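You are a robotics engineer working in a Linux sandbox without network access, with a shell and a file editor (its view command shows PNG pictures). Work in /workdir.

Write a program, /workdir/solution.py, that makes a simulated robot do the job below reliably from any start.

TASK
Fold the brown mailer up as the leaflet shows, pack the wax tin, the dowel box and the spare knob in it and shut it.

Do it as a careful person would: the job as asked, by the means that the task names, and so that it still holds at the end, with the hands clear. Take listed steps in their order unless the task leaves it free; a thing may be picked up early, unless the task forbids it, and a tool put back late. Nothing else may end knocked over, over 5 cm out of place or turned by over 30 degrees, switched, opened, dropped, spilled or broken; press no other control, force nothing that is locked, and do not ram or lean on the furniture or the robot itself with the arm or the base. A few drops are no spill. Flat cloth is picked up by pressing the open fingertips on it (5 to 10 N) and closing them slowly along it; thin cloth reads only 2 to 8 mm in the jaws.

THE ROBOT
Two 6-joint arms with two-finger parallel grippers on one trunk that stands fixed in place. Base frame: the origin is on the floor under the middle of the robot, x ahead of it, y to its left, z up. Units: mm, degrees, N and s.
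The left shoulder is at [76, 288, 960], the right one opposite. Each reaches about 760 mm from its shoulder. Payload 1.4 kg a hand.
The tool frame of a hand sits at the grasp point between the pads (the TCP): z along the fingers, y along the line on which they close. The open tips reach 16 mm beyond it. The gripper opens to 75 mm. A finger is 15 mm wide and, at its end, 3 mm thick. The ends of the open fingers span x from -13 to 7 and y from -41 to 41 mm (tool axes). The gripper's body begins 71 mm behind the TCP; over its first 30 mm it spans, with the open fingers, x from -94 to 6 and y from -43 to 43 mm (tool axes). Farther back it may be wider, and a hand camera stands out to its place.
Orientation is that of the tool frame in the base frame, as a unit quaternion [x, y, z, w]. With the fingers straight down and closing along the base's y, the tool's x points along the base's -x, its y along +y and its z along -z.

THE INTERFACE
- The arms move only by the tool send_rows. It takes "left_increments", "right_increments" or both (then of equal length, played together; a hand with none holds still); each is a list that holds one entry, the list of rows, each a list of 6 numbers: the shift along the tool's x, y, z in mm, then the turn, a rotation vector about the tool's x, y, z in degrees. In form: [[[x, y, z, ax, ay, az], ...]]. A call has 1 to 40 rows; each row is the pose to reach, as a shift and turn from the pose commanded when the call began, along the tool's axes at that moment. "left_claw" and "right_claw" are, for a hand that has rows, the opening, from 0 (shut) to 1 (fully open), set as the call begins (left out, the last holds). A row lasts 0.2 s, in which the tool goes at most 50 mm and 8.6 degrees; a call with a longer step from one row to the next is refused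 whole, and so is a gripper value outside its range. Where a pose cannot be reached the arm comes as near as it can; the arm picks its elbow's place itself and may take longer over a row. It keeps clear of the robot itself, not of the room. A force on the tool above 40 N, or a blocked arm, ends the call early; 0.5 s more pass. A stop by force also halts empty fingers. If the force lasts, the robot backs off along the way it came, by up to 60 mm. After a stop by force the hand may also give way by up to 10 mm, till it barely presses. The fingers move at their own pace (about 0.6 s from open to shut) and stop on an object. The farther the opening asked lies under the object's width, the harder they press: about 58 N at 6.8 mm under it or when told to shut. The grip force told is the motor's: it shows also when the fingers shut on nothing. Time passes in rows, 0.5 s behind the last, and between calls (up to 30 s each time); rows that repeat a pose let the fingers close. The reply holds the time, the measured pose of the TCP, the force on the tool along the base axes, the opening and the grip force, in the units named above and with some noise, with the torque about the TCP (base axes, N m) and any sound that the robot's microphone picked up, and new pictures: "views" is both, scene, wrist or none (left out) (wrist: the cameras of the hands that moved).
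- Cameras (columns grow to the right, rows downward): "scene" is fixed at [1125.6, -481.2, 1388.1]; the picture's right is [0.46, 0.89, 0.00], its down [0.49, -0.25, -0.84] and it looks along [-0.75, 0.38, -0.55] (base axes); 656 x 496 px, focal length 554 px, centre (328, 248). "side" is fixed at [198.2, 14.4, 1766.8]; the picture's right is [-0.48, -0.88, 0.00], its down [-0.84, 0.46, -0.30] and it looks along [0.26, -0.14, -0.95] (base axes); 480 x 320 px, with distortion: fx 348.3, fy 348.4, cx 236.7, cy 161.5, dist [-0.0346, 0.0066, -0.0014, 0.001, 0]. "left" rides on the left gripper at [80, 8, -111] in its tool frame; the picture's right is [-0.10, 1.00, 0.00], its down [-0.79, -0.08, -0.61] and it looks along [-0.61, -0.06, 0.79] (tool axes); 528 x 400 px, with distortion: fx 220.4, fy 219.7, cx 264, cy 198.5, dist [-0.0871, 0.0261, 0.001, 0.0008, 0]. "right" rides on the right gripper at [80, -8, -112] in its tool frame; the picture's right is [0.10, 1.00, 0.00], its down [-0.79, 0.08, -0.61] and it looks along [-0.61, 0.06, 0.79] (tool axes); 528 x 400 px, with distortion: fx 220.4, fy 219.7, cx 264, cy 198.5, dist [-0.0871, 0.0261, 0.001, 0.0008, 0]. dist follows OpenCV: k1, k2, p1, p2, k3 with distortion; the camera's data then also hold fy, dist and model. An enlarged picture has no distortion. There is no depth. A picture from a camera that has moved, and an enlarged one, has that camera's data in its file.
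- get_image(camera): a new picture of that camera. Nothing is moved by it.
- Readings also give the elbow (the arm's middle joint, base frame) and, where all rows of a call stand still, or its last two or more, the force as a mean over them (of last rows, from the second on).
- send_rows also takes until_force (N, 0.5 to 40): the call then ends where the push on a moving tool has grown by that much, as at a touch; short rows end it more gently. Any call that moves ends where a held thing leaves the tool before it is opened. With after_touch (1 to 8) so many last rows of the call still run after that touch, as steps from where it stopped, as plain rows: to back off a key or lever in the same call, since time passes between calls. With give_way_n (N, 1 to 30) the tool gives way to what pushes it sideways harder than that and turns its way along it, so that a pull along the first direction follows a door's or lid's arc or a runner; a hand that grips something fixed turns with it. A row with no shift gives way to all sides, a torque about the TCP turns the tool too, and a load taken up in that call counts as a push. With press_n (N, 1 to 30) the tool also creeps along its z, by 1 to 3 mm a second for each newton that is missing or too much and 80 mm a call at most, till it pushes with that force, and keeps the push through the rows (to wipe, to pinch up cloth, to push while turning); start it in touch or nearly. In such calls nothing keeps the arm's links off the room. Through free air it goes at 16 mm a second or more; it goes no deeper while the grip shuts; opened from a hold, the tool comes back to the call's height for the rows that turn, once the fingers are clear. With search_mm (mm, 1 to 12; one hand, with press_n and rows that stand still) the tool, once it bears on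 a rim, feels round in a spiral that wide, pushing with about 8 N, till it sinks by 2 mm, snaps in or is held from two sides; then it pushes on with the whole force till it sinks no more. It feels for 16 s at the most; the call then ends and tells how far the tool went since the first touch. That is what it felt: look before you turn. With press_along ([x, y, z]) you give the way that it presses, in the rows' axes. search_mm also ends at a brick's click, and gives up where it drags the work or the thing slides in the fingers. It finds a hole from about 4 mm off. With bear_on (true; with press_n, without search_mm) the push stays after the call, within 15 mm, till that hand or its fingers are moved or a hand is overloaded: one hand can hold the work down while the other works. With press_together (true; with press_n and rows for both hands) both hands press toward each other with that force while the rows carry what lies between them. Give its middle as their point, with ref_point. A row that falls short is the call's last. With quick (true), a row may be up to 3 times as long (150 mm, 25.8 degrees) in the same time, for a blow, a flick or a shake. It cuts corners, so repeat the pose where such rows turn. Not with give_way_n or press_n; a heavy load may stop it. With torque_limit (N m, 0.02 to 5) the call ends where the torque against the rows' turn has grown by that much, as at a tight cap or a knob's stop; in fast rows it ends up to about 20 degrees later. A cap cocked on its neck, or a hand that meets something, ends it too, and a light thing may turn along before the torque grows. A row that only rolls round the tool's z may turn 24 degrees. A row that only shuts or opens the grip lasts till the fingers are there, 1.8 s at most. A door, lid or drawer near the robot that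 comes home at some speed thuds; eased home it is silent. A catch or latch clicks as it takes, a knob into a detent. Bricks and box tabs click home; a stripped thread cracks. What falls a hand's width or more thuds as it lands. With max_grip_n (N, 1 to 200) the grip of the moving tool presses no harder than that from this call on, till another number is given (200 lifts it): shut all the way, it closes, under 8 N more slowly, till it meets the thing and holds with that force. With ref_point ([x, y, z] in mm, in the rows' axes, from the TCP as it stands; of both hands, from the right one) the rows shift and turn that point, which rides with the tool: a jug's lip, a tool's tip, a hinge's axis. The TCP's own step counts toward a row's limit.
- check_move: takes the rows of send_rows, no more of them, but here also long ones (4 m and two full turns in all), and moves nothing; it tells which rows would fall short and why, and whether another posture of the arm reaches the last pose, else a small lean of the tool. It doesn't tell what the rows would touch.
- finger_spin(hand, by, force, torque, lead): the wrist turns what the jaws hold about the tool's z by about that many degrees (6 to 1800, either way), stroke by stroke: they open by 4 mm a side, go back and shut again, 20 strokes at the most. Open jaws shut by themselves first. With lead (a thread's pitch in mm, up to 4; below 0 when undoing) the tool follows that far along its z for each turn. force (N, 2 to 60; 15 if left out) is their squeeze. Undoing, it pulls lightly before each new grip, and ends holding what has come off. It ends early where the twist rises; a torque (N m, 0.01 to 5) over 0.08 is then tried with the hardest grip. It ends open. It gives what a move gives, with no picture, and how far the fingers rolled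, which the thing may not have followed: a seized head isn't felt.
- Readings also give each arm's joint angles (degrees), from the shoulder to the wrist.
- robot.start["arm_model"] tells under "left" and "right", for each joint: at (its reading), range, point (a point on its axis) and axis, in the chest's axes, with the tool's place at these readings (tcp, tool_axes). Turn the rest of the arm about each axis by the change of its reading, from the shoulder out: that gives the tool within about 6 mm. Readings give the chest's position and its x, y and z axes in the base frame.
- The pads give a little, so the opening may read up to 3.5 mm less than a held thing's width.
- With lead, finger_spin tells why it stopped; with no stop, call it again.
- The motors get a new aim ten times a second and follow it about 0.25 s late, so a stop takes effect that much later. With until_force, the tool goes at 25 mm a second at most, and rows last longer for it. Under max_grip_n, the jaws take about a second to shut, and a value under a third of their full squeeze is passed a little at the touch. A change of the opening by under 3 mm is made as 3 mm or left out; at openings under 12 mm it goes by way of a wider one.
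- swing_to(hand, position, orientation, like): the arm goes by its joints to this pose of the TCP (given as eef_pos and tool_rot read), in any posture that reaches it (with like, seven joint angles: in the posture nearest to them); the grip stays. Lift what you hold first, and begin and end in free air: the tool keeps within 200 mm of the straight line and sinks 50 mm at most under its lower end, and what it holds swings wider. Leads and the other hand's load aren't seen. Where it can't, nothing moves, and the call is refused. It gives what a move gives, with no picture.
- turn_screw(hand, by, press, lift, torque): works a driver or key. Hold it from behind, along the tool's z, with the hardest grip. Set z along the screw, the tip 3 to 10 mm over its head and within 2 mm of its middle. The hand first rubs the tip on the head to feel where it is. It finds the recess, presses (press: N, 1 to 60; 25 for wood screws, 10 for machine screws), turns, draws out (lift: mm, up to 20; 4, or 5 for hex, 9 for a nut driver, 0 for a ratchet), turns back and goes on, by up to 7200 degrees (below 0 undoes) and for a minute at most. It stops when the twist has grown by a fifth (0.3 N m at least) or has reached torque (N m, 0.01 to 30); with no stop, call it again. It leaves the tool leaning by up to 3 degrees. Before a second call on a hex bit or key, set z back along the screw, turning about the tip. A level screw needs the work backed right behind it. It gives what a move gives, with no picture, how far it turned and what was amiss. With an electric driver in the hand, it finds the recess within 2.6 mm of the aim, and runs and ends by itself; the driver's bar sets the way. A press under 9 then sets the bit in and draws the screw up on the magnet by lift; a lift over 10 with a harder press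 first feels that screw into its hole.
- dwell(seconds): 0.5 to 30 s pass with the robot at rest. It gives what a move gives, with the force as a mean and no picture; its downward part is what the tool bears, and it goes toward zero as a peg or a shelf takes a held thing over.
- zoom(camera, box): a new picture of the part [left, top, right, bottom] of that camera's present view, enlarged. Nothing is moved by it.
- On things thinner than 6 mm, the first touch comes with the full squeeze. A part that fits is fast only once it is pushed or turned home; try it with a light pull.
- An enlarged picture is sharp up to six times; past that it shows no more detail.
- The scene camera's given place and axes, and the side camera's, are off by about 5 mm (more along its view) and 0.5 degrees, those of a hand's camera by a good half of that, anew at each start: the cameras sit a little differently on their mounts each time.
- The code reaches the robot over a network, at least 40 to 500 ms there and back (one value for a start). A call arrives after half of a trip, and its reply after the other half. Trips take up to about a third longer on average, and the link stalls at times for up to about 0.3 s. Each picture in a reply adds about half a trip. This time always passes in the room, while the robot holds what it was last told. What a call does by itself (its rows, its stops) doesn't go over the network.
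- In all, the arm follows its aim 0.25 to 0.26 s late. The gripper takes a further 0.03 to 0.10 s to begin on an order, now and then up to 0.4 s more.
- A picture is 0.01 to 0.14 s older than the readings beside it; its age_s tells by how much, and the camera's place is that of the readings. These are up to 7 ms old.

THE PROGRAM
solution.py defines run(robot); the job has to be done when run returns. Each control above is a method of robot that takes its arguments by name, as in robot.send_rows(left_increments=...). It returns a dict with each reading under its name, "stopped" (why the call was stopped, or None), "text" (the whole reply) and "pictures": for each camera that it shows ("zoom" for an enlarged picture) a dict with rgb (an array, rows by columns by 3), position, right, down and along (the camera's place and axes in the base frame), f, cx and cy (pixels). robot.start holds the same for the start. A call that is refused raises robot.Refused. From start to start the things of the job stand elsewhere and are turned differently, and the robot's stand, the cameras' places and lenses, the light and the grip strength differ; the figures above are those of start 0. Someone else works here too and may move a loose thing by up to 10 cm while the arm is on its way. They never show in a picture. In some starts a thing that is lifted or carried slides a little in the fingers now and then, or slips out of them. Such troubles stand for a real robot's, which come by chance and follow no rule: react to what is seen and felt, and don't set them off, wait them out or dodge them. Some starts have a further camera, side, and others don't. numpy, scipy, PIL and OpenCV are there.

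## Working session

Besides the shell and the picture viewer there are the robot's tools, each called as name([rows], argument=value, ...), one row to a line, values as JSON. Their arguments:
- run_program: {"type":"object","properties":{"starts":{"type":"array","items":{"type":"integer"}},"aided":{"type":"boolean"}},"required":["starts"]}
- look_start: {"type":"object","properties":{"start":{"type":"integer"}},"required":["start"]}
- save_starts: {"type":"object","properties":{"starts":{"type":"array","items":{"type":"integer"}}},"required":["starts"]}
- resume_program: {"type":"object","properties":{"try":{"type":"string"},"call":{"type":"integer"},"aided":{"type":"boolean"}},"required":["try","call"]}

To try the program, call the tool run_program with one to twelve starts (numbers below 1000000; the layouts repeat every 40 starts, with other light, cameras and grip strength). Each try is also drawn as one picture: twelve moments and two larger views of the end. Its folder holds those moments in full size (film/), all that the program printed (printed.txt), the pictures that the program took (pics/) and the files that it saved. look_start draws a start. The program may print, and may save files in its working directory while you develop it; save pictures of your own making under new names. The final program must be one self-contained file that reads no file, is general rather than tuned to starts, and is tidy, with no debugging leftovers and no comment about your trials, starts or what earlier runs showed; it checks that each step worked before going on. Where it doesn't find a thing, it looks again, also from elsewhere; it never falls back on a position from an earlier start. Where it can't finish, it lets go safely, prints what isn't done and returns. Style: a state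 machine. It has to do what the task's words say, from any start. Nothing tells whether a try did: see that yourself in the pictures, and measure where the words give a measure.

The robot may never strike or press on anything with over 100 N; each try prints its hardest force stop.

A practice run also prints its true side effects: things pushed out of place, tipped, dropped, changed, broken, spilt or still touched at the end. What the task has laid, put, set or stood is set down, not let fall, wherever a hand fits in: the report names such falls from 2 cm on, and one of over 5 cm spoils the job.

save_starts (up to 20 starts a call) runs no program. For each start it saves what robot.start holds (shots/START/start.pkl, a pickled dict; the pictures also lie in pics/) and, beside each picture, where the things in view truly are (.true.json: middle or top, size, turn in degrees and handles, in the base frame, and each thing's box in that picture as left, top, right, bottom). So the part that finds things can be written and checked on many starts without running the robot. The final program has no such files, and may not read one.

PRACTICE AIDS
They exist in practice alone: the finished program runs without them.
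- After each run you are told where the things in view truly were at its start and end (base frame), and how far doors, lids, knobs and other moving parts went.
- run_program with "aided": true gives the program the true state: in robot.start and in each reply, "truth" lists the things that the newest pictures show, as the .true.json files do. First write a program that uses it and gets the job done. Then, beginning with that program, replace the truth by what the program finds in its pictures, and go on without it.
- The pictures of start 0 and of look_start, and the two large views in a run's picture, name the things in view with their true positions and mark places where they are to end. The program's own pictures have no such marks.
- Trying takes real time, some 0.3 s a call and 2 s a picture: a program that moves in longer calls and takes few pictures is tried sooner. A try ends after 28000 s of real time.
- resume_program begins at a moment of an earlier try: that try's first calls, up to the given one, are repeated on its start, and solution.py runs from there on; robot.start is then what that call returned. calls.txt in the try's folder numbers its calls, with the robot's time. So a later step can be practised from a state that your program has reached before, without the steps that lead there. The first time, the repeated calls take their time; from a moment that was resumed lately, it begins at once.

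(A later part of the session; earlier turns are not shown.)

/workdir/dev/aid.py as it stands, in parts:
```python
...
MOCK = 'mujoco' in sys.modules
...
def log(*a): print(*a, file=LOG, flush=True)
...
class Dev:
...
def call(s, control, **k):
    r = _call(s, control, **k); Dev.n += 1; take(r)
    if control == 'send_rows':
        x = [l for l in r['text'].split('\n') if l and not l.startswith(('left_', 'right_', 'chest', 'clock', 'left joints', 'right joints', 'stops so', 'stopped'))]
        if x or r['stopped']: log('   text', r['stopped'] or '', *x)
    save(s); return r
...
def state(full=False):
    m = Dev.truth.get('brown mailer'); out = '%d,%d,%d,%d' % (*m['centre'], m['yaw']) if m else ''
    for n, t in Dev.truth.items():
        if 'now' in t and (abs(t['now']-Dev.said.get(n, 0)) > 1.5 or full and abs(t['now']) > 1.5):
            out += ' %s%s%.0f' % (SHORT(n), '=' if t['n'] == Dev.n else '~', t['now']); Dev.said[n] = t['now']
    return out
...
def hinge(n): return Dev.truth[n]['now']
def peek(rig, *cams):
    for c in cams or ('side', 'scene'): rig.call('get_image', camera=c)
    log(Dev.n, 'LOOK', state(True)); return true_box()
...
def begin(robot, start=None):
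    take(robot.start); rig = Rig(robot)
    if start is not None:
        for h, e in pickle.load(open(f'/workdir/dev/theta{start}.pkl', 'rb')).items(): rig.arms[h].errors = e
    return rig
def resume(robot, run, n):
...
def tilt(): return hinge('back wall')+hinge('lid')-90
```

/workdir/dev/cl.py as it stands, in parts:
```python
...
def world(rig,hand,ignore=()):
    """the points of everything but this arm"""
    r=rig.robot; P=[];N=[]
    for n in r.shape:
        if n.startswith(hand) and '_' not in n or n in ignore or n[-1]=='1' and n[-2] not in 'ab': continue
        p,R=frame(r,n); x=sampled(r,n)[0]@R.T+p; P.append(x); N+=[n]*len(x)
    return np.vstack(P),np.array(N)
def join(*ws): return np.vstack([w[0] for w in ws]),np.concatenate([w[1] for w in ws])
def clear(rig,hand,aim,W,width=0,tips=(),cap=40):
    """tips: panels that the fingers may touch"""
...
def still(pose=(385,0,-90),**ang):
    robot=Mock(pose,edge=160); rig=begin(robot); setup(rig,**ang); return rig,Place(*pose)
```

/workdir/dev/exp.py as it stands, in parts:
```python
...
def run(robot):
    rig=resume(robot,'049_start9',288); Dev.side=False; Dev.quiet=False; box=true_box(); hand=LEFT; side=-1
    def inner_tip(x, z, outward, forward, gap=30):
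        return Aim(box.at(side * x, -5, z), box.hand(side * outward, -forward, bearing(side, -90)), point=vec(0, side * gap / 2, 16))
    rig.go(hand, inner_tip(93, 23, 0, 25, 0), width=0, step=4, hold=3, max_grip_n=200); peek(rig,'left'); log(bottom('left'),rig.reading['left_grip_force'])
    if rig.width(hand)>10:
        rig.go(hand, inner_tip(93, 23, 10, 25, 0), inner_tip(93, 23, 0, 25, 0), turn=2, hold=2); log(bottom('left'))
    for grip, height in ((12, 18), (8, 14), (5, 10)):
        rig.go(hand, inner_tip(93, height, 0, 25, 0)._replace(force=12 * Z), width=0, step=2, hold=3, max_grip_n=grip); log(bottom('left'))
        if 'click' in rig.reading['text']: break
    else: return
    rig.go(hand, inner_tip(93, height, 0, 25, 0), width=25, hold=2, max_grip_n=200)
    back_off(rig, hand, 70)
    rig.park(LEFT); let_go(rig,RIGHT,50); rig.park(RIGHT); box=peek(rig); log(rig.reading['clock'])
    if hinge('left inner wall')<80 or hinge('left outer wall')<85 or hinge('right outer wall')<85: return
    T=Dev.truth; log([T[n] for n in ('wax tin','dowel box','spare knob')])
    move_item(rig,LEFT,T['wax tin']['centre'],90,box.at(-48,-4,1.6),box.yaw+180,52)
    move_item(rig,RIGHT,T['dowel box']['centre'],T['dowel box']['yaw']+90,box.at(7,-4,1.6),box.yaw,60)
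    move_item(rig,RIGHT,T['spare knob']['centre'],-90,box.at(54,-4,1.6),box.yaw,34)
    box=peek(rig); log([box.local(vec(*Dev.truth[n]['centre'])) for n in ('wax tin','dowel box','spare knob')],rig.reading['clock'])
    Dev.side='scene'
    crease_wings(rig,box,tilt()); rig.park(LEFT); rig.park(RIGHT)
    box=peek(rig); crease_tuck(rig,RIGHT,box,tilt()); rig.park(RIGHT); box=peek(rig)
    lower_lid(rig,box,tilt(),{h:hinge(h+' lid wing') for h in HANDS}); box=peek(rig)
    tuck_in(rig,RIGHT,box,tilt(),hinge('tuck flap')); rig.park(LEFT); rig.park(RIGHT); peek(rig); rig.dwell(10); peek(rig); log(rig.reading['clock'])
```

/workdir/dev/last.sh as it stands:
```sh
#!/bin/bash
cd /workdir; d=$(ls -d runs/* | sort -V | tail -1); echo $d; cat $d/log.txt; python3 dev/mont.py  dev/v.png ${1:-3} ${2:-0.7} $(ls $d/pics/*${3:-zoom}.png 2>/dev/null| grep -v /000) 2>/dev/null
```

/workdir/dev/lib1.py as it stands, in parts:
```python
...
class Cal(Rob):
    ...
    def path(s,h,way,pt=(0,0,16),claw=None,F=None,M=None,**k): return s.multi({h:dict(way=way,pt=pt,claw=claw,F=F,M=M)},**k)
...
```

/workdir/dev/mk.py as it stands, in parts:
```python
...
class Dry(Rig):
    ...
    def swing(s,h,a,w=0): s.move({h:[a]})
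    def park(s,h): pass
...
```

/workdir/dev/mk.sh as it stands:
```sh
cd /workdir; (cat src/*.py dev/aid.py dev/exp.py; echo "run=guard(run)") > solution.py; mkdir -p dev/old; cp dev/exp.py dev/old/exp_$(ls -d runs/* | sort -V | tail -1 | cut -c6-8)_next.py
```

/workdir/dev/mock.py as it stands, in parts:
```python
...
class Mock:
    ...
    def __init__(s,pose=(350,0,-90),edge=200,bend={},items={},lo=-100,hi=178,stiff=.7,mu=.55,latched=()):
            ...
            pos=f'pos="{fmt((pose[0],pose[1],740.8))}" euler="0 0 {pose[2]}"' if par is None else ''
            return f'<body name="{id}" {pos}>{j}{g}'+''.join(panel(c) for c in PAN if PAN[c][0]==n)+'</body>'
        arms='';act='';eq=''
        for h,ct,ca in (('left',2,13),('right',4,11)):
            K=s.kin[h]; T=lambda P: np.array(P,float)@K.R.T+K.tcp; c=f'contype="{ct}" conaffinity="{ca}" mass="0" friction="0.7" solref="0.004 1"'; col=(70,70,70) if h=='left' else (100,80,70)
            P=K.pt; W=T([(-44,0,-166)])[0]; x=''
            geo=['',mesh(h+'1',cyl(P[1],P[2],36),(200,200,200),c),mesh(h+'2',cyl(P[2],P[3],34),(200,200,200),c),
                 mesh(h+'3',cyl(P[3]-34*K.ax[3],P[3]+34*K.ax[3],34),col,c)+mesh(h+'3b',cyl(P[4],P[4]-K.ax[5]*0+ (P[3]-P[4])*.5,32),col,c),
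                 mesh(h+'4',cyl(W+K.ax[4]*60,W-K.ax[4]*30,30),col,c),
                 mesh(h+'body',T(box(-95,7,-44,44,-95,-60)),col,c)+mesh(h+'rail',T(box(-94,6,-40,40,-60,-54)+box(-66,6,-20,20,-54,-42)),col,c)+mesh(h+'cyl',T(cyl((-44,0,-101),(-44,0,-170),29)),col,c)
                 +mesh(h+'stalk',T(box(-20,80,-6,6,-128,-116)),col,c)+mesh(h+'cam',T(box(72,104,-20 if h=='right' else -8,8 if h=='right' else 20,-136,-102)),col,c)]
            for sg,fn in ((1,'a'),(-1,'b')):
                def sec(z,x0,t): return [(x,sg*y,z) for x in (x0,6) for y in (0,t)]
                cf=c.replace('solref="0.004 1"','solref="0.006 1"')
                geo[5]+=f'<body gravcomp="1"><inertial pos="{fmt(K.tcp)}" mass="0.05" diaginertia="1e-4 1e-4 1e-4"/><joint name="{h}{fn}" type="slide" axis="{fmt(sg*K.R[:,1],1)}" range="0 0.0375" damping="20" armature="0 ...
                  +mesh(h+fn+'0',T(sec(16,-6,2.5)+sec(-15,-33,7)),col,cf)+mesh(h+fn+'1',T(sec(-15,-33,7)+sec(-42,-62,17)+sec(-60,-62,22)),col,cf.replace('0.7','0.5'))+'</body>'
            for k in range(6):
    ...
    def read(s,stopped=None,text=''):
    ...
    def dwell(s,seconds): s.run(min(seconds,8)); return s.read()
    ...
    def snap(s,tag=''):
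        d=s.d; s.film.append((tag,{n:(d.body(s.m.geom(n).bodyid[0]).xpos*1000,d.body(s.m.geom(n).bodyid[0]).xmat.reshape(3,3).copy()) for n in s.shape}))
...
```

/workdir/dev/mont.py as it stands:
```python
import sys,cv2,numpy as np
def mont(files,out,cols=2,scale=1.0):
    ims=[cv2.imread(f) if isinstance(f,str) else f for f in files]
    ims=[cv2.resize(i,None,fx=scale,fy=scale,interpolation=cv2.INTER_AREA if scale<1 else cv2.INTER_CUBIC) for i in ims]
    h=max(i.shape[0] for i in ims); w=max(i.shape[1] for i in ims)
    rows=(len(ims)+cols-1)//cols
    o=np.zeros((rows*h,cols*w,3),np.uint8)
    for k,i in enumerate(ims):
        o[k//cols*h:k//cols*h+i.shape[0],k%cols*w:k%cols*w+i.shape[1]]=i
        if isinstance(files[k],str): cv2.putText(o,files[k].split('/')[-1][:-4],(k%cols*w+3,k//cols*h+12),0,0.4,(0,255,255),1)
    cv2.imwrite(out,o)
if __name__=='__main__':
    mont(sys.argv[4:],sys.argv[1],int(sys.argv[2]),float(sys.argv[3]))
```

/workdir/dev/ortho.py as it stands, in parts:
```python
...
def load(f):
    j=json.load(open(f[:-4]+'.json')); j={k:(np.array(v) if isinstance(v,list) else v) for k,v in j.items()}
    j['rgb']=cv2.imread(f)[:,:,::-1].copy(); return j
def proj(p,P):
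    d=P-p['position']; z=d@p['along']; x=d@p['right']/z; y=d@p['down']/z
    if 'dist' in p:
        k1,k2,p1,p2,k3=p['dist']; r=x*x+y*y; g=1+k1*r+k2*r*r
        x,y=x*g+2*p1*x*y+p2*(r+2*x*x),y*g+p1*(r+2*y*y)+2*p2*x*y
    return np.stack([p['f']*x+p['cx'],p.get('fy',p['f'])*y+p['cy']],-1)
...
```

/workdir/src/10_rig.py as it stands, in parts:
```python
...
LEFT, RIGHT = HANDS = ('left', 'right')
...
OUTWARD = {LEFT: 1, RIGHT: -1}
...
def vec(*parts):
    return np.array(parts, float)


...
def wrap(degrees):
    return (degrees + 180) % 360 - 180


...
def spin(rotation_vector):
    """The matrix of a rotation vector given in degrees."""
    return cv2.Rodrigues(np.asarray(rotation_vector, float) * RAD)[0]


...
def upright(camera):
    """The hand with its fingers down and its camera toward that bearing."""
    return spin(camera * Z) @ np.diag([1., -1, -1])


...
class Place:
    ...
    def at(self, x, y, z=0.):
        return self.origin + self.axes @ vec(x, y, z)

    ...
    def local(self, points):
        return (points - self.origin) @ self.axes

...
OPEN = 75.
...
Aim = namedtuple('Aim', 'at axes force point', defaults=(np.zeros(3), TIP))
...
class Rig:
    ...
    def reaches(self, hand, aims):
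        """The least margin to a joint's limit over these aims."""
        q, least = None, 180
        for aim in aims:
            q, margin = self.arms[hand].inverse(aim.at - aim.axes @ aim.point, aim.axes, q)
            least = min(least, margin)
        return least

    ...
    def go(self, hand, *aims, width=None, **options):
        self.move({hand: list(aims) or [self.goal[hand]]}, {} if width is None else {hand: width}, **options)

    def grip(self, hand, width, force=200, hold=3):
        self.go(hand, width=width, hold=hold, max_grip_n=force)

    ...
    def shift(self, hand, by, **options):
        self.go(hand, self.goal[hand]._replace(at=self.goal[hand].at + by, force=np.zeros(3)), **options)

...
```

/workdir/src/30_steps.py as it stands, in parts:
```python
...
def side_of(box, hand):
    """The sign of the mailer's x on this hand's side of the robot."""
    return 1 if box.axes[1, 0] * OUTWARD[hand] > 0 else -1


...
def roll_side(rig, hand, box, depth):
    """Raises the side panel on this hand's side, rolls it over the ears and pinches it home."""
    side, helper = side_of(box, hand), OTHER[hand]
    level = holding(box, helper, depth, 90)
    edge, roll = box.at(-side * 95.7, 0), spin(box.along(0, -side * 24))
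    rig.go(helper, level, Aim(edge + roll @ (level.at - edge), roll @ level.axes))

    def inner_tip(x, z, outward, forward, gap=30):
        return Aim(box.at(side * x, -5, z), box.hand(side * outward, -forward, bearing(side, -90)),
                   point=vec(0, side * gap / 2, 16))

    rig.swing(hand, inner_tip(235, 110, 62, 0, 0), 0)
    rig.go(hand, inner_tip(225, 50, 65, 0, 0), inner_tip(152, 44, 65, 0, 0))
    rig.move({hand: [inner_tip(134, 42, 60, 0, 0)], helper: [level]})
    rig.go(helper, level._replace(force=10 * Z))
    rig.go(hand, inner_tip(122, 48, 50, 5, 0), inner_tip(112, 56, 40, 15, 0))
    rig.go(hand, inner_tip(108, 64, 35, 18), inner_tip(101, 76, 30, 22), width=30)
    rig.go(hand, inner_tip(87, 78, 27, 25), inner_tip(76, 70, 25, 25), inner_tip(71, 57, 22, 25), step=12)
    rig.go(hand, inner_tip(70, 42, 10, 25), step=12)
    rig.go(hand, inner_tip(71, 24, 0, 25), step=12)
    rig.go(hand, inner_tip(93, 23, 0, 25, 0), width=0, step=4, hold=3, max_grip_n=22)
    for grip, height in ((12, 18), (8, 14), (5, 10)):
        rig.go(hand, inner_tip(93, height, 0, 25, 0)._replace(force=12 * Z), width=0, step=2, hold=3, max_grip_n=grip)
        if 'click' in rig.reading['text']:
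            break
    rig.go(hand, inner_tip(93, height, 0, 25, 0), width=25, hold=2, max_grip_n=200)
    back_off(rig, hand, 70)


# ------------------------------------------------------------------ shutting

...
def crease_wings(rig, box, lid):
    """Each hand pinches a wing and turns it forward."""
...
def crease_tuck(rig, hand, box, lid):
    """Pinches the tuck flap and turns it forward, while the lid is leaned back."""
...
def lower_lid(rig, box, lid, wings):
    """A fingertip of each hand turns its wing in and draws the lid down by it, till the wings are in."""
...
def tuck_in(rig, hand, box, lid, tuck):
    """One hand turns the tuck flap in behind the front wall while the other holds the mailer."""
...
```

View /workdir/dev/v.png

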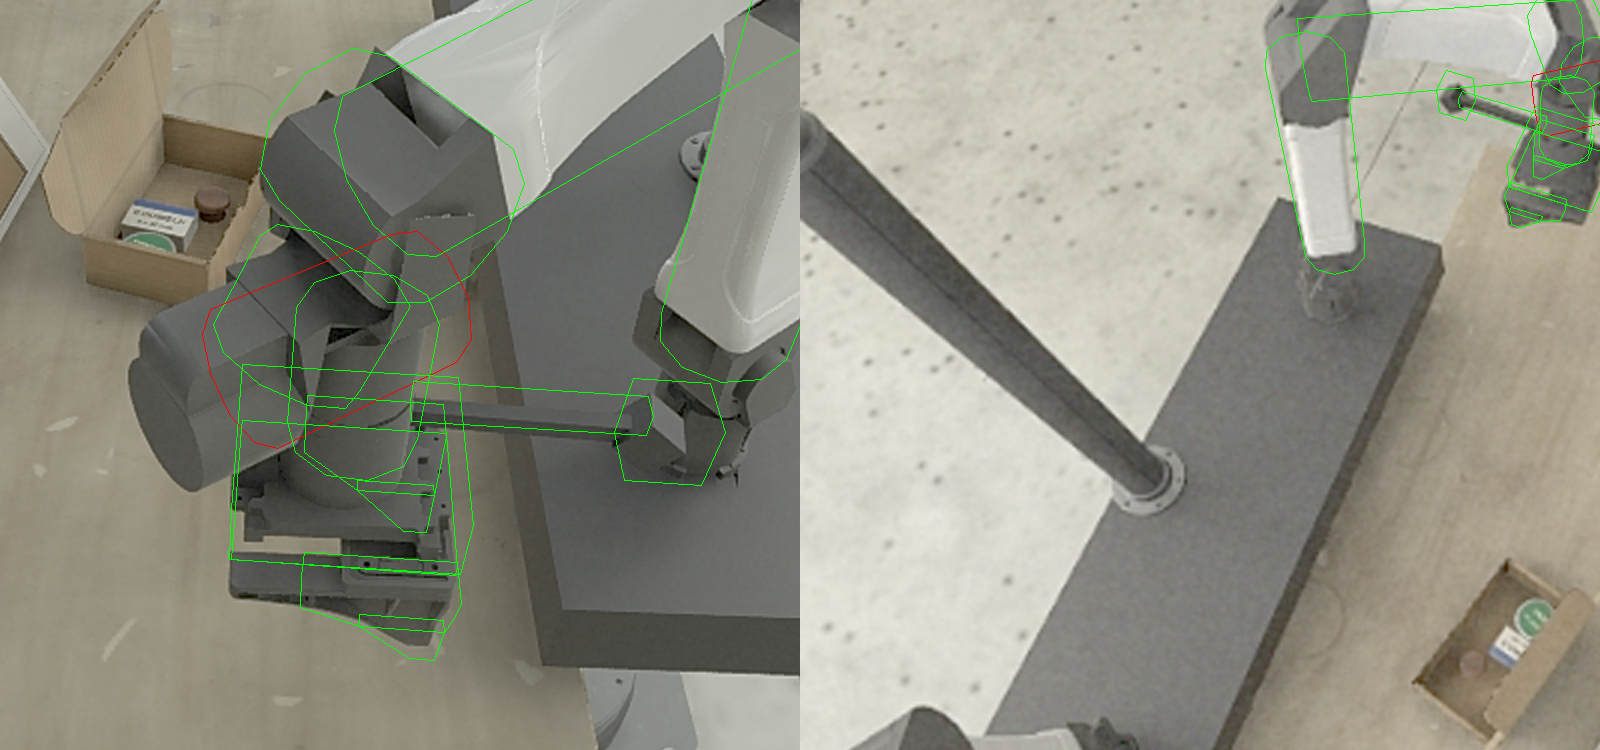

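```bash
cd /workdir; sed -i 's/cyl(W+K.ax\[4\]\*60,W-K.ax\[4\]\*30,30)/cyl(W+K.ax[4]*98,W-K.ax[4]*30,31)/' dev/mock.py
python3 - <<'E'
s=open('/workdir/src/30_steps.py').read()
s=s.replace("width=0, step=4, hold=3, max_grip_n=22)","width=0, step=4, hold=3, max_grip_n=200)")
open('/workdir/src/30_steps.py','w').write(s)
E
cd dev; cat > m8.py <<'E'
from cl import *
A={'front_wall':89,'back_wall':89,**{f'{a}_{b}_ear':90 for a in HANDS for b in ('front','back')},**{f'{a}_{b}':90 for a in HANDS for b in ('outer_wall','wall_top','inner_wall')}}
rig,box=still((390,0,-90),**A)
for hand,x,y,w in ((LEFT,36,-5,60),(LEFT,36,5,60),(RIGHT,30,20,68),(RIGHT,30,14,68),(RIGHT,34,-22,44),(RIGHT,34,-18,44)):
    W=world(rig,hand); side=side_of(box,hand); out=[]
    for lean in (15,20,25,30,35,40):
        g=min(clear(rig,hand,Aim(box.at(side*x,y,z),box.hand(0,-lean,-90)),W,w,tips=('base',)) for z in (8,30,60))
        out.append('%d: %.0f %s m%.0f'%(lean,*g))
    print(hand,x,y,' ; '.join(out))
E
python3 m8.py
```

```text
left 36 -5 15: -15 4|tuck_flap m60 ; 20: -3 4|tuck_flap m66 ; 25: 7 rail|lid m66 ; 30: 7 a1|left_wall_top m61 ; 35: 6 a1|left_wall_top m57 ; 40: 4 b1|front_wall m53
left 36 5 15: -23 4|tuck_flap m58 ; 20: -10 4|tuck_flap m65 ; 25: -2 rail|tuck_flap m62 ; 30: 7 a1|left_wall_top m63 ; 35: 6 a1|left_wall_top m59 ; 40: 4 a1|left_wall_top m55
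right 30 20 15: -20 3|left4 m56 ; 20: -28 3|left4 m63 ; 25: -30 3|left4 m70 ; 30: -25 4|left4 m68 ; 35: -22 4|left4 m65 ; 40: -21 3b|left4 m59
right 30 14 15: -21 3|left4 m57 ; 20: -28 3|left4 m64 ; 25: -31 3|left4 m67 ; 30: -26 4|left4 m68 ; 35: -22 4|left4 m64 ; 40: -20 3b|left3b m60
right 34 -22 15: -29 3|left4 m61 ; 20: -28 4|left4 m57 ; 25: -22 4|left4 m63 ; 30: -20 3b|left4 m62 ; 35: -18 3b|left4 m55 ; 40: -17 body|leftbody m53
right 34 -18 15: -28 4|left4 m51 ; 20: -27 4|left4 m57 ; 25: -25 4|left4 m63 ; 30: -21 3b|left4 m60 ; 35: -19 3b|left4 m56 ; 40: -17 body|leftbody m52
```

```bash
cd /workdir/dev; sed -i 's/^    W=world(rig,hand); side/    put(rig,OTHER[hand],Aim(vec(260,470*OUTWARD[OTHER[hand]],930),upright(180)),0); W=world(rig,hand); side/' m8.py; python3 m8.py | tail -4
```

```text
right 30 20 15: -17 body|tuck_flap m47 ; 20: -17 body|tuck_flap m54 ; 25: -11 body|lid m70 ; 30: -4 rail|lid m68 ; 35: 2 rail|lid m63 ; 40: 6 b1|right_wall_top m58
right 30 14 15: -17 body|lid m53 ; 20: -14 body|lid m64 ; 25: -7 body|lid m71 ; 30: -1 rail|lid m67 ; 35: 7 b1|right_wall_top m62 ; 40: 6 b1|right_wall_top m57
right 34 -22 15: 7 rail|lid m61 ; 20: 11 b1|front_wall m67 ; 25: 6 b1|front_wall m63 ; 30: 1 b1|front_wall m59 ; 35: -4 b1|front_wall m54 ; 40: -7 b1|front_wall m51
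right 34 -18 15: 3 rail|lid m61 ; 20: 10 body|right_lid_wing m63 ; 25: 9 b1|front_wall m64 ; 30: 4 b1|front_wall m59 ; 35: -1 b1|front_wall m55 ; 40: -6 b1|front_wall m51
```

```bash
cd /workdir; python3 - <<'E'
s=open('/workdir/src/30_steps.py').read()
a=s.index('# ------------------------------------------------------------------ shutting')
s=s[:a]+'''# ------------------------------------------------------------------ packing

TIN, DOWELS, KNOB = 'wax tin', 'dowel box', 'spare knob'
ACROSS = {TIN: 52, DOWELS: 38, KNOB: 34}  # the width by which each thing is gripped
BERTHS = {KNOB: (-2, -22, 20), TIN: (-36, 13, 35), DOWELS: (43, -2, 29)}  # x, y and the hand's lean


def leaning(camera, lean):
    """The hand leaned toward its camera, with its jaws level."""
    return spin(camera * Z) @ spin(lean * Y) @ upright(0)


def pick_up(rig, hand, name, at, camera, lean):
    grasp = Aim(vec(*at[:2], 746), leaning(camera, lean))
    rig.swing(hand, grasp._replace(at=grasp.at + 80 * Z), OPEN)
    rig.go(hand, grasp)
    rig.grip(hand, 0, 14, hold=5)
    rig.shift(hand, 75 * Z)


def set_down(rig, hand, name, at, camera, lean):
    rest = Aim(at + 5 * Z, leaning(camera, lean))
    rig.swing(hand, rest._replace(at=rest.at + 75 * Z))
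    rig.go(hand, rest._replace(at=rest.at + 8 * Z), rest)
    rig.grip(hand, ACROSS[name] + 8, hold=2)
    rig.shift(hand, 75 * Z)


'''+s[a:]
open('/workdir/src/30_steps.py','w').write(s)
E
cat > dev/exp.py <<'E'
def pack_all(rig):
    T=Dev.truth
    for n in BERTHS:
        box=peek(rig); at=vec(*T[n]['centre']); hand=LEFT if at[1]>0 else RIGHT; x,y,lean=BERTHS[n]
        cams=(T[n]['yaw'],T[n]['yaw']+180) if n==DOWELS else range(0,360,20)
        cam=max(cams,key=lambda c: min(30,rig.reaches(hand,[Aim(vec(*at[:2],z),leaning(c,lean)) for z in (746,826)]))-abs(wrap(c-180))/20)
        pick_up(rig,hand,n,at,cam,lean); set_down(rig,hand,n,box.at(x,y,1.6),box.yaw-90,lean)
        if not MOCK: rig.call('get_image',camera=hand)
        rig.shift(hand,vec(0,150*OUTWARD[hand],0)); rig.park(hand)
    box=peek(rig); log([box.local(vec(*Dev.truth[n]['centre'])) for n in BERTHS],rig.reading['clock']); return box
def shut_all(rig,box):
    crease_wings(rig,box,tilt()); rig.park(LEFT); rig.park(RIGHT)
    box=peek(rig); crease_tuck(rig,RIGHT,box,tilt()); rig.park(RIGHT); box=peek(rig)
    lower_lid(rig,box,tilt(),{h:hinge(h+' lid wing') for h in HANDS}); box=peek(rig)
    tuck_in(rig,RIGHT,box,tilt(),hinge('tuck flap')); rig.park(LEFT); rig.park(RIGHT); peek(rig); rig.dwell(10); peek(rig); log(rig.reading['clock'])
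def run(robot):
    rig=resume(robot,'050_start9',299); Dev.side=False; Dev.quiet=False
    box=pack_all(rig); Dev.side='scene side'; shut_all(rig,box)
E
cd dev; cat > m9.py <<'E'
from mk import *
exec(open('exp.py').read())
robot=Mock((395,-1,-94),edge=160,bend={'front wall':88,'back wall':88,**{f'{a} {b} ear':90 for a in HANDS for b in ('front','back')}},latched=HANDS,items={'wax tin':(451,451,0),'dowel box':(268,-310,-151),'spare knob':(378,-451,0)})
rig=begin(robot); state(); Dev.quiet=True
try: box=pack_all(rig); shut_all(rig,box)
finally: robot.snap()
E
python3 m9.py | cut -c1-200
```

```text
2 LOOK 395,-1,740,-94 fw=88 bw=88 rfe=90 rbe=90 row=90 rwt=90 riw=90 lfe=90 lbe=90 low=90 lwt=90 liw=90
14 LOOK 395,0,740,-94 fw=87 bw=86 rfe=90 rbe=90 row=90 rwt=90 riw=90 lfe=90 lbe=90 low=90 lwt=90 liw=90
26 LOOK 395,-1,740,-93 fw=87 bw=85 rfe=90 rbe=90 row=90 rwt=90 riw=90 lfe=90 lbe=90 low=90 lwt=90 liw=90
   text  near 18 rightcam|beam
   text force touch beam|rightcam near -0 rightcam|beamTraceback (most recent call last):
  File "/workdir/dev/m9.py", line 5, in <module>
    try: box=pack_all(rig); shut_all(rig,box)
             ~~~~~~~~^^^^^
  File "<string>", line 7, in pack_all
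  File "all", line 595, in pick_up
  File "all", line 282, in go
  File "all", line 255, in move
  File "all", line 731, in play
  File "all", line 279, in play
mk.Trouble: a move was stopped (force)
```

```bash
cd /workdir; sed -i 's|-abs(wrap(c-180))/20)|-abs(wrap(c-180))/20-200*(at[0]+175*cos(c)<185))|' dev/exp.py; cd dev; python3 m9.py | cut -c1-200
```

```text
2 LOOK 395,-1,740,-94 fw=88 bw=88 rfe=90 rbe=90 row=90 rwt=90 riw=90 lfe=90 lbe=90 low=90 lwt=90 liw=90
14 LOOK 395,0,740,-94 fw=87 bw=86 rfe=90 rbe=90 row=90 rwt=90 riw=90 lfe=90 lbe=90 low=90 lwt=90 liw=90
26 LOOK 395,-1,740,-93 fw=87 bw=85 rfe=90 rbe=90 row=90 rwt=90 riw=90 lfe=90 lbe=90 low=90 lwt=90 liw=90Traceback (most recent call last):
  File "/workdir/dev/m9.py", line 5, in <module>
    try: box=pack_all(rig); shut_all(rig,box)
             ~~~~~~~~^^^^^
  File "<string>", line 7, in pack_all
  File "all", line 594, in pick_up
  File "all", line 221, in swing
  File "all", line 160, in command
mk.Trouble: a hand cannot reach [ 275. -306.  840.]
```

```bash
cd /workdir; python3 - <<'E'
s=open('dev/exp.py').read()
s=s.replace("    for n in BERTHS:\n","    pick_up(rig,RIGHT,DOWELS,T[DOWELS]['centre'],T[DOWELS]['yaw']+90,0); ACROSS[DOWELS]=60; set_down(rig,RIGHT,DOWELS,vec(420,-330,740),-90,0); ACROSS[DOWELS]=38; rig.park(RIGHT)\n    for n in BERTHS:\n",1).replace("cams=(T[n]['yaw'],T[n]['yaw']+180)","cams=(T[n]['yaw'],T[n]['yaw']+180)")
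open('dev/exp.py','w').write(s)
E
cd dev; python3 m9.py | cut -c1-200
```

```text
   text  near 18 rightbody|beam
   text  near 17 rightbody|beam
   text  near 17 rightbody|beam
11 LOOK 395,-1,740,-93 fw=87 bw=86 rfe=90 rbe=90 row=90 rwt=90 riw=90 lfe=90 lbe=90 low=90 lwt=90 liw=90
23 LOOK 395,0,740,-94 fw=87 bw=84 rfe=90 rbe=90 row=90 rwt=90 riw=90 lfe=90 lbe=90 low=90 lwt=90 liw=90
35 LOOK 395,0,740,-93 fw=86 bw=83 rfe=89 rbe=89 row=90 rwt=90 riw=90 lfe=89 lbe=89 low=90 lwt=90 liw=90
47 LOOK 395,0,740,-93 fw=86 bw=82 rfe=89 rbe=89 row=90 rwt=90 riw=90 lfe=89 lbe=89 low=90 lwt=90 liw=90
[array([ -1.3, -20.6,  12.7]), array([-36.7,  16.1,  11.6]), array([43.4, -1.2, 11.7])] 66.49999999995347
60 LOOK 394,-1,740,-93 fw=85 bw=88 lid=2 rfe=89 rbe=89 rlw=51 row=90 rwt=90 riw=90 lfe=89 lbe=89 llw=51 low=90 lwt=90 liw=90
71 LOOK 392,1,740,-93 fw=85 bw=82 lid=8 tf=58 rfe=89 rbe=89 rlw=51 row=90 rwt=90 riw=90 lfe=89 lbe=89 llw=50 low=90 lwt=90 liw=90
78 LOOK 392,1,740,-93 fw=85 bw=87 lid=47 tf=58 rfe=89 rbe=89 rlw=87 row=89 rwt=90 riw=90 lfe=89 lbe=89 llw=87 low=89 lwt=90 liw=90
   text  near 20 right4|beam
   text  near 10 right4|beam
   text  near 16 right4|beam
92 LOOK 391,6,740,-93 fw=82 bw=91 lid=91 tf=88 rfe=89 rbe=89 rlw=86 row=90 rwt=91 riw=91 lfe=89 lbe=89 llw=86 low=90 lwt=91 liw=91
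95 LOOK 391,6,740,-93 fw=82 bw=91 lid=90 tf=88 rfe=89 rbe=89 rlw=86 row=90 rwt=91 riw=91 lfe=89 lbe=89 llw=86 low=90 lwt=91 liw=91
176.30000000047775
```

```bash
cd /workdir; sh dev/mk.sh
```

```text
(no output)
```

resume_program(try="050_start9", call=299, aided=true)

```text
start 9: the program ran to its end; ended at 671 s after 128 calls; force stops 0; side effects: care box lid is still touched; picture: runs/051_start9/film.png
truly, at the start (base frame, mm): brown mailer middle [321.0, 111.0, 741.0], turned -61.0 degrees; wax tin middle [451.0, 451.0, 750.0], turned 166.0 degrees; brown mailer inside top [325.0, 113.0, 742.0], turned -61.0 degrees; dowel box middle [268.0, -310.0, 750.0], turned -151.0 degrees; spare knob middle [451.0, -114.0, 751.0], turned 59.0 degrees; brown mailer left back ear middle [336.0, 254.0, 741.0], turned to 0.0 degrees (shut 90.0, open 0.0); brown mailer back wall middle [394.0, 151.0, 741.0], turned to -0.0 degrees (shut 90.0, open 0.0); brown mailer left outer wall middle [263.0, 219.0, 741.0], turned to -0.0 degrees (shut 90.0, open 0.0); brown mailer left wall top middle [249.0, 245.0, 741.0], turned to 0.0 degrees (shut 90.0, open 0.0); brown mailer left lid wing middle [416.0, 285.0, 741.0], turned to 0.0 degrees (shut 90.0, open 0.0); brown mailer right front ear middle [306.0, -31.0, 741.0], turned to -0.0 degrees (shut 90.0, open 0.0); brown mailer left inner wall middle [235.0, 270.0, 741.0], turned to 0.0 degrees (shut 90.0, open 0.0); brown mailer lid middle [466.0, 190.0, 741.0], turned to -0.0 degrees (shut 90.0, open 0.0); brown mailer right inner wall middle [408.0, -48.0, 741.0], turned to 0.0 degrees (shut 90.0, open 0.0); brown mailer left front ear middle [193.0, 176.0, 741.0], turned to -0.0 degrees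 (shut 90.0, open 0.0); brown mailer right wall top middle [394.0, -23.0, 741.0], turned to 0.0 degrees (shut 90.0, open 0.0)
truly, at the end (base frame, mm): brown mailer middle [285.0, 7.0, 741.0], turned -80.0 degrees; wax tin middle [307.0, 48.0, 752.0], turned 175.0 degrees; brown mailer inside top [289.0, 8.0, 742.0], turned -80.0 degrees; dowel box middle [317.0, -44.0, 752.0], turned -174.0 degrees; spare knob middle [323.0, 4.0, 753.0], turned 144.0 degrees; brown mailer front wall middle [230.0, -2.0, 768.0], turned to 90.3 degrees (shut 90.0, open 0.0); brown mailer back wall middle [339.0, 17.0, 768.0], turned to 91.3 degrees (shut 90.0, open 0.0); brown mailer lid middle [333.0, 16.0, 850.0], turned to 4.7 degrees (shut 90.0, open 0.0); brown mailer left lid wing middle [301.0, 111.0, 850.0], turned to 52.6 degrees (shut 90.0, open 0.0); brown mailer left wall top middle [269.0, 100.0, 795.0], turned to 87.6 degrees (shut 90.0, open 0.0); brown mailer left inner wall middle [270.0, 97.0, 769.0], turned to 92.6 degrees (shut 90.0, open 0.0); brown mailer left outer wall middle [269.0, 102.0, 768.0], turned to 89.5 degrees (shut 90.0, open 0.0); brown mailer right wall top middle [300.0, -85.0, 795.0], turned to 86.6 degrees (shut 90.0, open 0.0); brown mailer right front ear middle [269.0, -90.0, 766.0], turned to 89.5 degrees (shut 90.0, open 0.0); brown mailer right inner wall middle [300.0, -82.0, 769.0], turned to 92.6 degrees (shut 90.0, open 0.0); brown mailer right outer wall middle [301.0, -87.0, 768.0], turned to 89.5 degrees (shut 90.0, open 0.0)
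truly, parts that move: brown mailer left back ear turns from 90 (shut) to 0 (open) degrees: 0 at the start, 0 to 91 on the way, 89.5 at the end; brown mailer back wall turns from 90 (shut) to 0 (open) degrees: -0 at the start, -0 to 91.4 on the way, 91.3 at the end; brown mailer left outer wall turns from 90 (shut) to 0 (open) degrees: -0 at the start, -0 to 90.5 on the way, 89.5 at the end; brown mailer left wall top turns from 90 (shut) to 0 (open) degrees: 0 at the start, 0 to 103.2 on the way, 87.6 at the end; brown mailer left lid wing turns from 90 (shut) to 0 (open) degrees: 0 at the start, -1.1 to 91.2 on the way, 52.6 at the end; brown mailer right front ear turns from 90 (shut) to 0 (open) degrees: -0 at the start, -0 to 89.5 on the way, 89.5 at the end; brown mailer left inner wall turns from 90 (shut) to 0 (open) degrees: 0 at the start, 0 to 107.4 on the way, 92.6 at the end; brown mailer lid turns from 90 (shut) to 0 (open) degrees: -0 at the start, -0.9 to 8.6 on the way, 4.7 at the end
```

```bash
cd /workdir; sh dev/last.sh 5 0.5 scene | cut -c1-200 | grep -v "pick_up\|set_down.grip"
```

```text
runs/051_start9
305 set_down.go r w59 e[-1 -1  2] F[-1  0  4] 395,-1,741,-94
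307 set_down.shift r w68 e[-1 -1  1] F[ 1  0 -1] 395,-1,741,-94
310 LOOK 395,-1,741,-94 lbe~90 bw~89 low=90 lwt=88 rfe~90 liw=93 riw=93 lfe=90 rwt=87 fw~90 rbe=90 row=90 rlw=3
316 set_down.go r w33 e[0 0 3] F[-2 -3  8] 396,1,741,-93
318 set_down.shift r w42 e[-1  0 -2] F[ 0 -1 -1] 396,1,741,-93
320 pack_all.shift r w42 e[ 0 -1 -1] F[ 2  1 -1] 396,1,741,-93
323 LOOK 396,1,741,-93 lbe~90 bw~89 low=90 lwt=88 rfe~90 liw=93 riw=93 lfe=90 rwt=87 fw~90 rbe=90 row=90 rlw=3
329 set_down.go l w51 e[ 1 -1  0] F[ 0 -1  1] 396,0,741,-93
331 set_down.shift l w60 e[-2  1 -3] F[-1  1 -1] 396,0,741,-93
333 pack_all.shift l w60 e[-2  2 -2] F[ 1 -1  0] 396,0,741,-93
336 LOOK 396,0,741,-93 lbe~90 bw~89 low=90 lwt=88 rfe~90 liw=93 riw=93 lfe~90 rwt=87 fw~90 rbe=90 row=90 rlw=3
342 set_down.go r w37 e[1 0 2] F[-1 -1  0] 392,15,741,-87
344 set_down.shift r w46 e[-2 -1  0] F[ 1  0 -1] 390,10,741,-86
346 pack_all.shift r w46 e[-1  0 -1] F[ 0  0 -1] 390,10,741,-86
349 LOOK 390,10,741,-86 lbe~90 bw~90 low=90 lwt=88 rfe~90 liw=93 riw=93 lfe~90 rwt=87 fw~90 rbe~90 row=90 rlw=3
[array([ -0.3, -18. ,  13. ]), array([-34. ,  15.4,  12. ]), array([55.1, -0.8, 12. ])] 565.1
354 crease_win.move l w60 e[-2 -1  1] F[1 1 0] r w60 e[-1 -1  1] F[ 1 -1  1] 390,10,741,-86
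357 crease_win.move l w1 e[-2  0  1] F[1 0 0] r w1 e[ 0 -1  2] F[0 0 0] 390,10,741,-85 rlw=1
360 crease_win.move l w1 e[0 1 0] F[0 2 3] r w1 e[-1  0 -1] F[-2 -1  3] 393,10,741,-85 llw=91 rlw=93
364 crease_win.move l w1 e[ 0  1 -1] F[0 0 3] r w1 e[ 1 -1  0] F[-1  0  2] 395,9,741,-85 llw=51 rlw=54
367 crease_win.move l w30 e[ 1  0 -1] F[-1  0  0] r w30 e[ 0 -1  0] F[0 0 0] 395,9,741,-85
370 crease_win.move l w30 e[1 1 0] F[ 1 -1 -1] r w30 e[ 0 -2 -1] F[ 2  1 -1] 395,9,741,-85
374 LOOK 395,9,741,-85 lbe~90 bw~91 low=90 lwt=88 llw=51 rfe~90 liw=93 riw~93 lfe~90 rwt=87 fw~90 rbe~90 row=90 rlw=54
378 crease_tuc.go r w60 e[0 0 2] F[1 1 1] 395,9,741,-85
381 crease_tuc.grip r w1 e[0 0 0] F[-2 -1  0] 395,10,741,-85
384 crease_tuc.go r w1 e[ -2  -5 -14] F[ 1 -1  3] 370,38,780,-107 tf=116
388 crease_tuc.go r w1 e[ 0  3 -2] F[2 2 1] 356,28,768,-105 tf=91
391 crease_tuc.let_go r w40 e[1 1 0] F[ 1 -1  0] 383,13,741,-88 tf=69
394 crease_tuc.let_go r w40 e[ 1  0 -1] F[ 1  1 -1] 383,13,741,-88
397 LOOK 383,13,741,-88 lbe~90 bw~90 low=90 lwt=88 llw=51 rfe~90 liw=93 riw=93 lfe~90 rwt=87 fw~90 rbe~90 tf~69 row=90 rlw=54
402 lower_lid.move l w0 e[ 3 -1  2] F[0 7 4] r w0 e[2 1 3] F[ 1 -6  3] 347,11,741,-88 llw=55
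405 lower_lid.move l w0 e[ 1 -5  5] F[0 2 2] r w0 e[2 5 4] F[ 0 -1  2] 307,10,741,-89 bw=91 llw=63 lid=9 rlw=67
408 lower_lid.move l w0 e[-1 -1  0] F[-1 -1 -1] r w0 e[ 0 -2 -1] F[1 0 0] 302,10,741,-89 llw=53 lid=1 rlw=54
410 LOOK 302,10,741,-89 lbe~90 bw=91 low=90 lwt=88 llw=53 rfe~90 liw=93 riw=93 lfe~90 rwt=87 fw=90 rbe~90 tf=68 row=90 rlw=54
414 tuck_in.go l w0 e[-14   8  -5] F[1 0 0] 289,8,741,-82
418 tuck_in.go r w0 e[ 1 -1  0] F[-1  0  0] 289,8,741,-82
421 tuck_in.move r w0 e[ 8 -3  5] F[0 0 1] l w0 e[-9 10 -5] F[1 0 1] 286,7,741,-81 lid=4
424 tuck_in.move r w0 e[13  0 10] F[-1 -1  0] l w0 e[-4 12 -7] F[ 1  0 -1] 285,7,741,-80
   text  right hand out of reach, approached as far as the arm can: row 1 (row 1: the arm would meet the robot's body; short by 16.0 mm and 2.0 degrees)
427 tuck_in.go r w0 e[0 0 0] F[ 1  0 -1] 285,7,741,-80
g:767 run:793 shut_all:790 tuck_in:693 go:282 move:255 play:731 play:279  Trouble('a move fell short')
```

```bash
cd /workdir; ls runs/051_start9/pics/*png | sed 's/.*\///' | tr '\n' ' '; python3 - <<'E'
import cv2,glob,sys,numpy as np
sys.path.insert(0,'dev'); from mont import mont
from ortho import *
fs=sorted(glob.glob('runs/051_start9/pics/*scene.png'))[-15:-3]
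ims=[]
for f in fs:
    p=load(f); u,v=proj(p,np.array([380,0,840.])).astype(int); im=cv2.imread(f)[v-100:v+80,u-110:u+130]
    im=cv2.resize((255*(im/255)**.6).astype(np.uint8),None,fx=1.6,fy=1.6,interpolation=cv2.INTER_CUBIC); cv2.putText(im,f[-13:-10],(3,14),0,.5,(0,255,255)); ims.append(im)
mont(ims,'dev/v.png',4)
E
```

```text
347_scene.png 357_side.png 358_scene.png 367_right.png 370_side.png 371_scene.png 380_left.png 383_side.png 384_scene.png 393_right.png 396_side.png 397_scene.png 401_scene.png 402_side.png 404_scene.png 405_side.png 407_scene.png 408_side.png 411_scene.png 412_side.png 414_scene.png 415_side.png 417_scene.png 418_side.png 421_side.png 422_scene.png 425_scene.png 426_side.png 428_scene.png 429_side.png 431_scene.png 432_side.png 435_scene.png 436_side.png 438_scene.png 439_side.png 441_scene.png 442_side.png 444_side.png 445_scene.png 449_scene.png 450_side.png 452_scene.png 453_side.png 455_scene.png 456_side.png 457_side.png 458_scene.png 461_scene.png 462_side.png 465_scene.png 466_side.png 468_scene.png 469_side.png 471_scene.png 472_side.png 474_scene.png 475_side.png 
```

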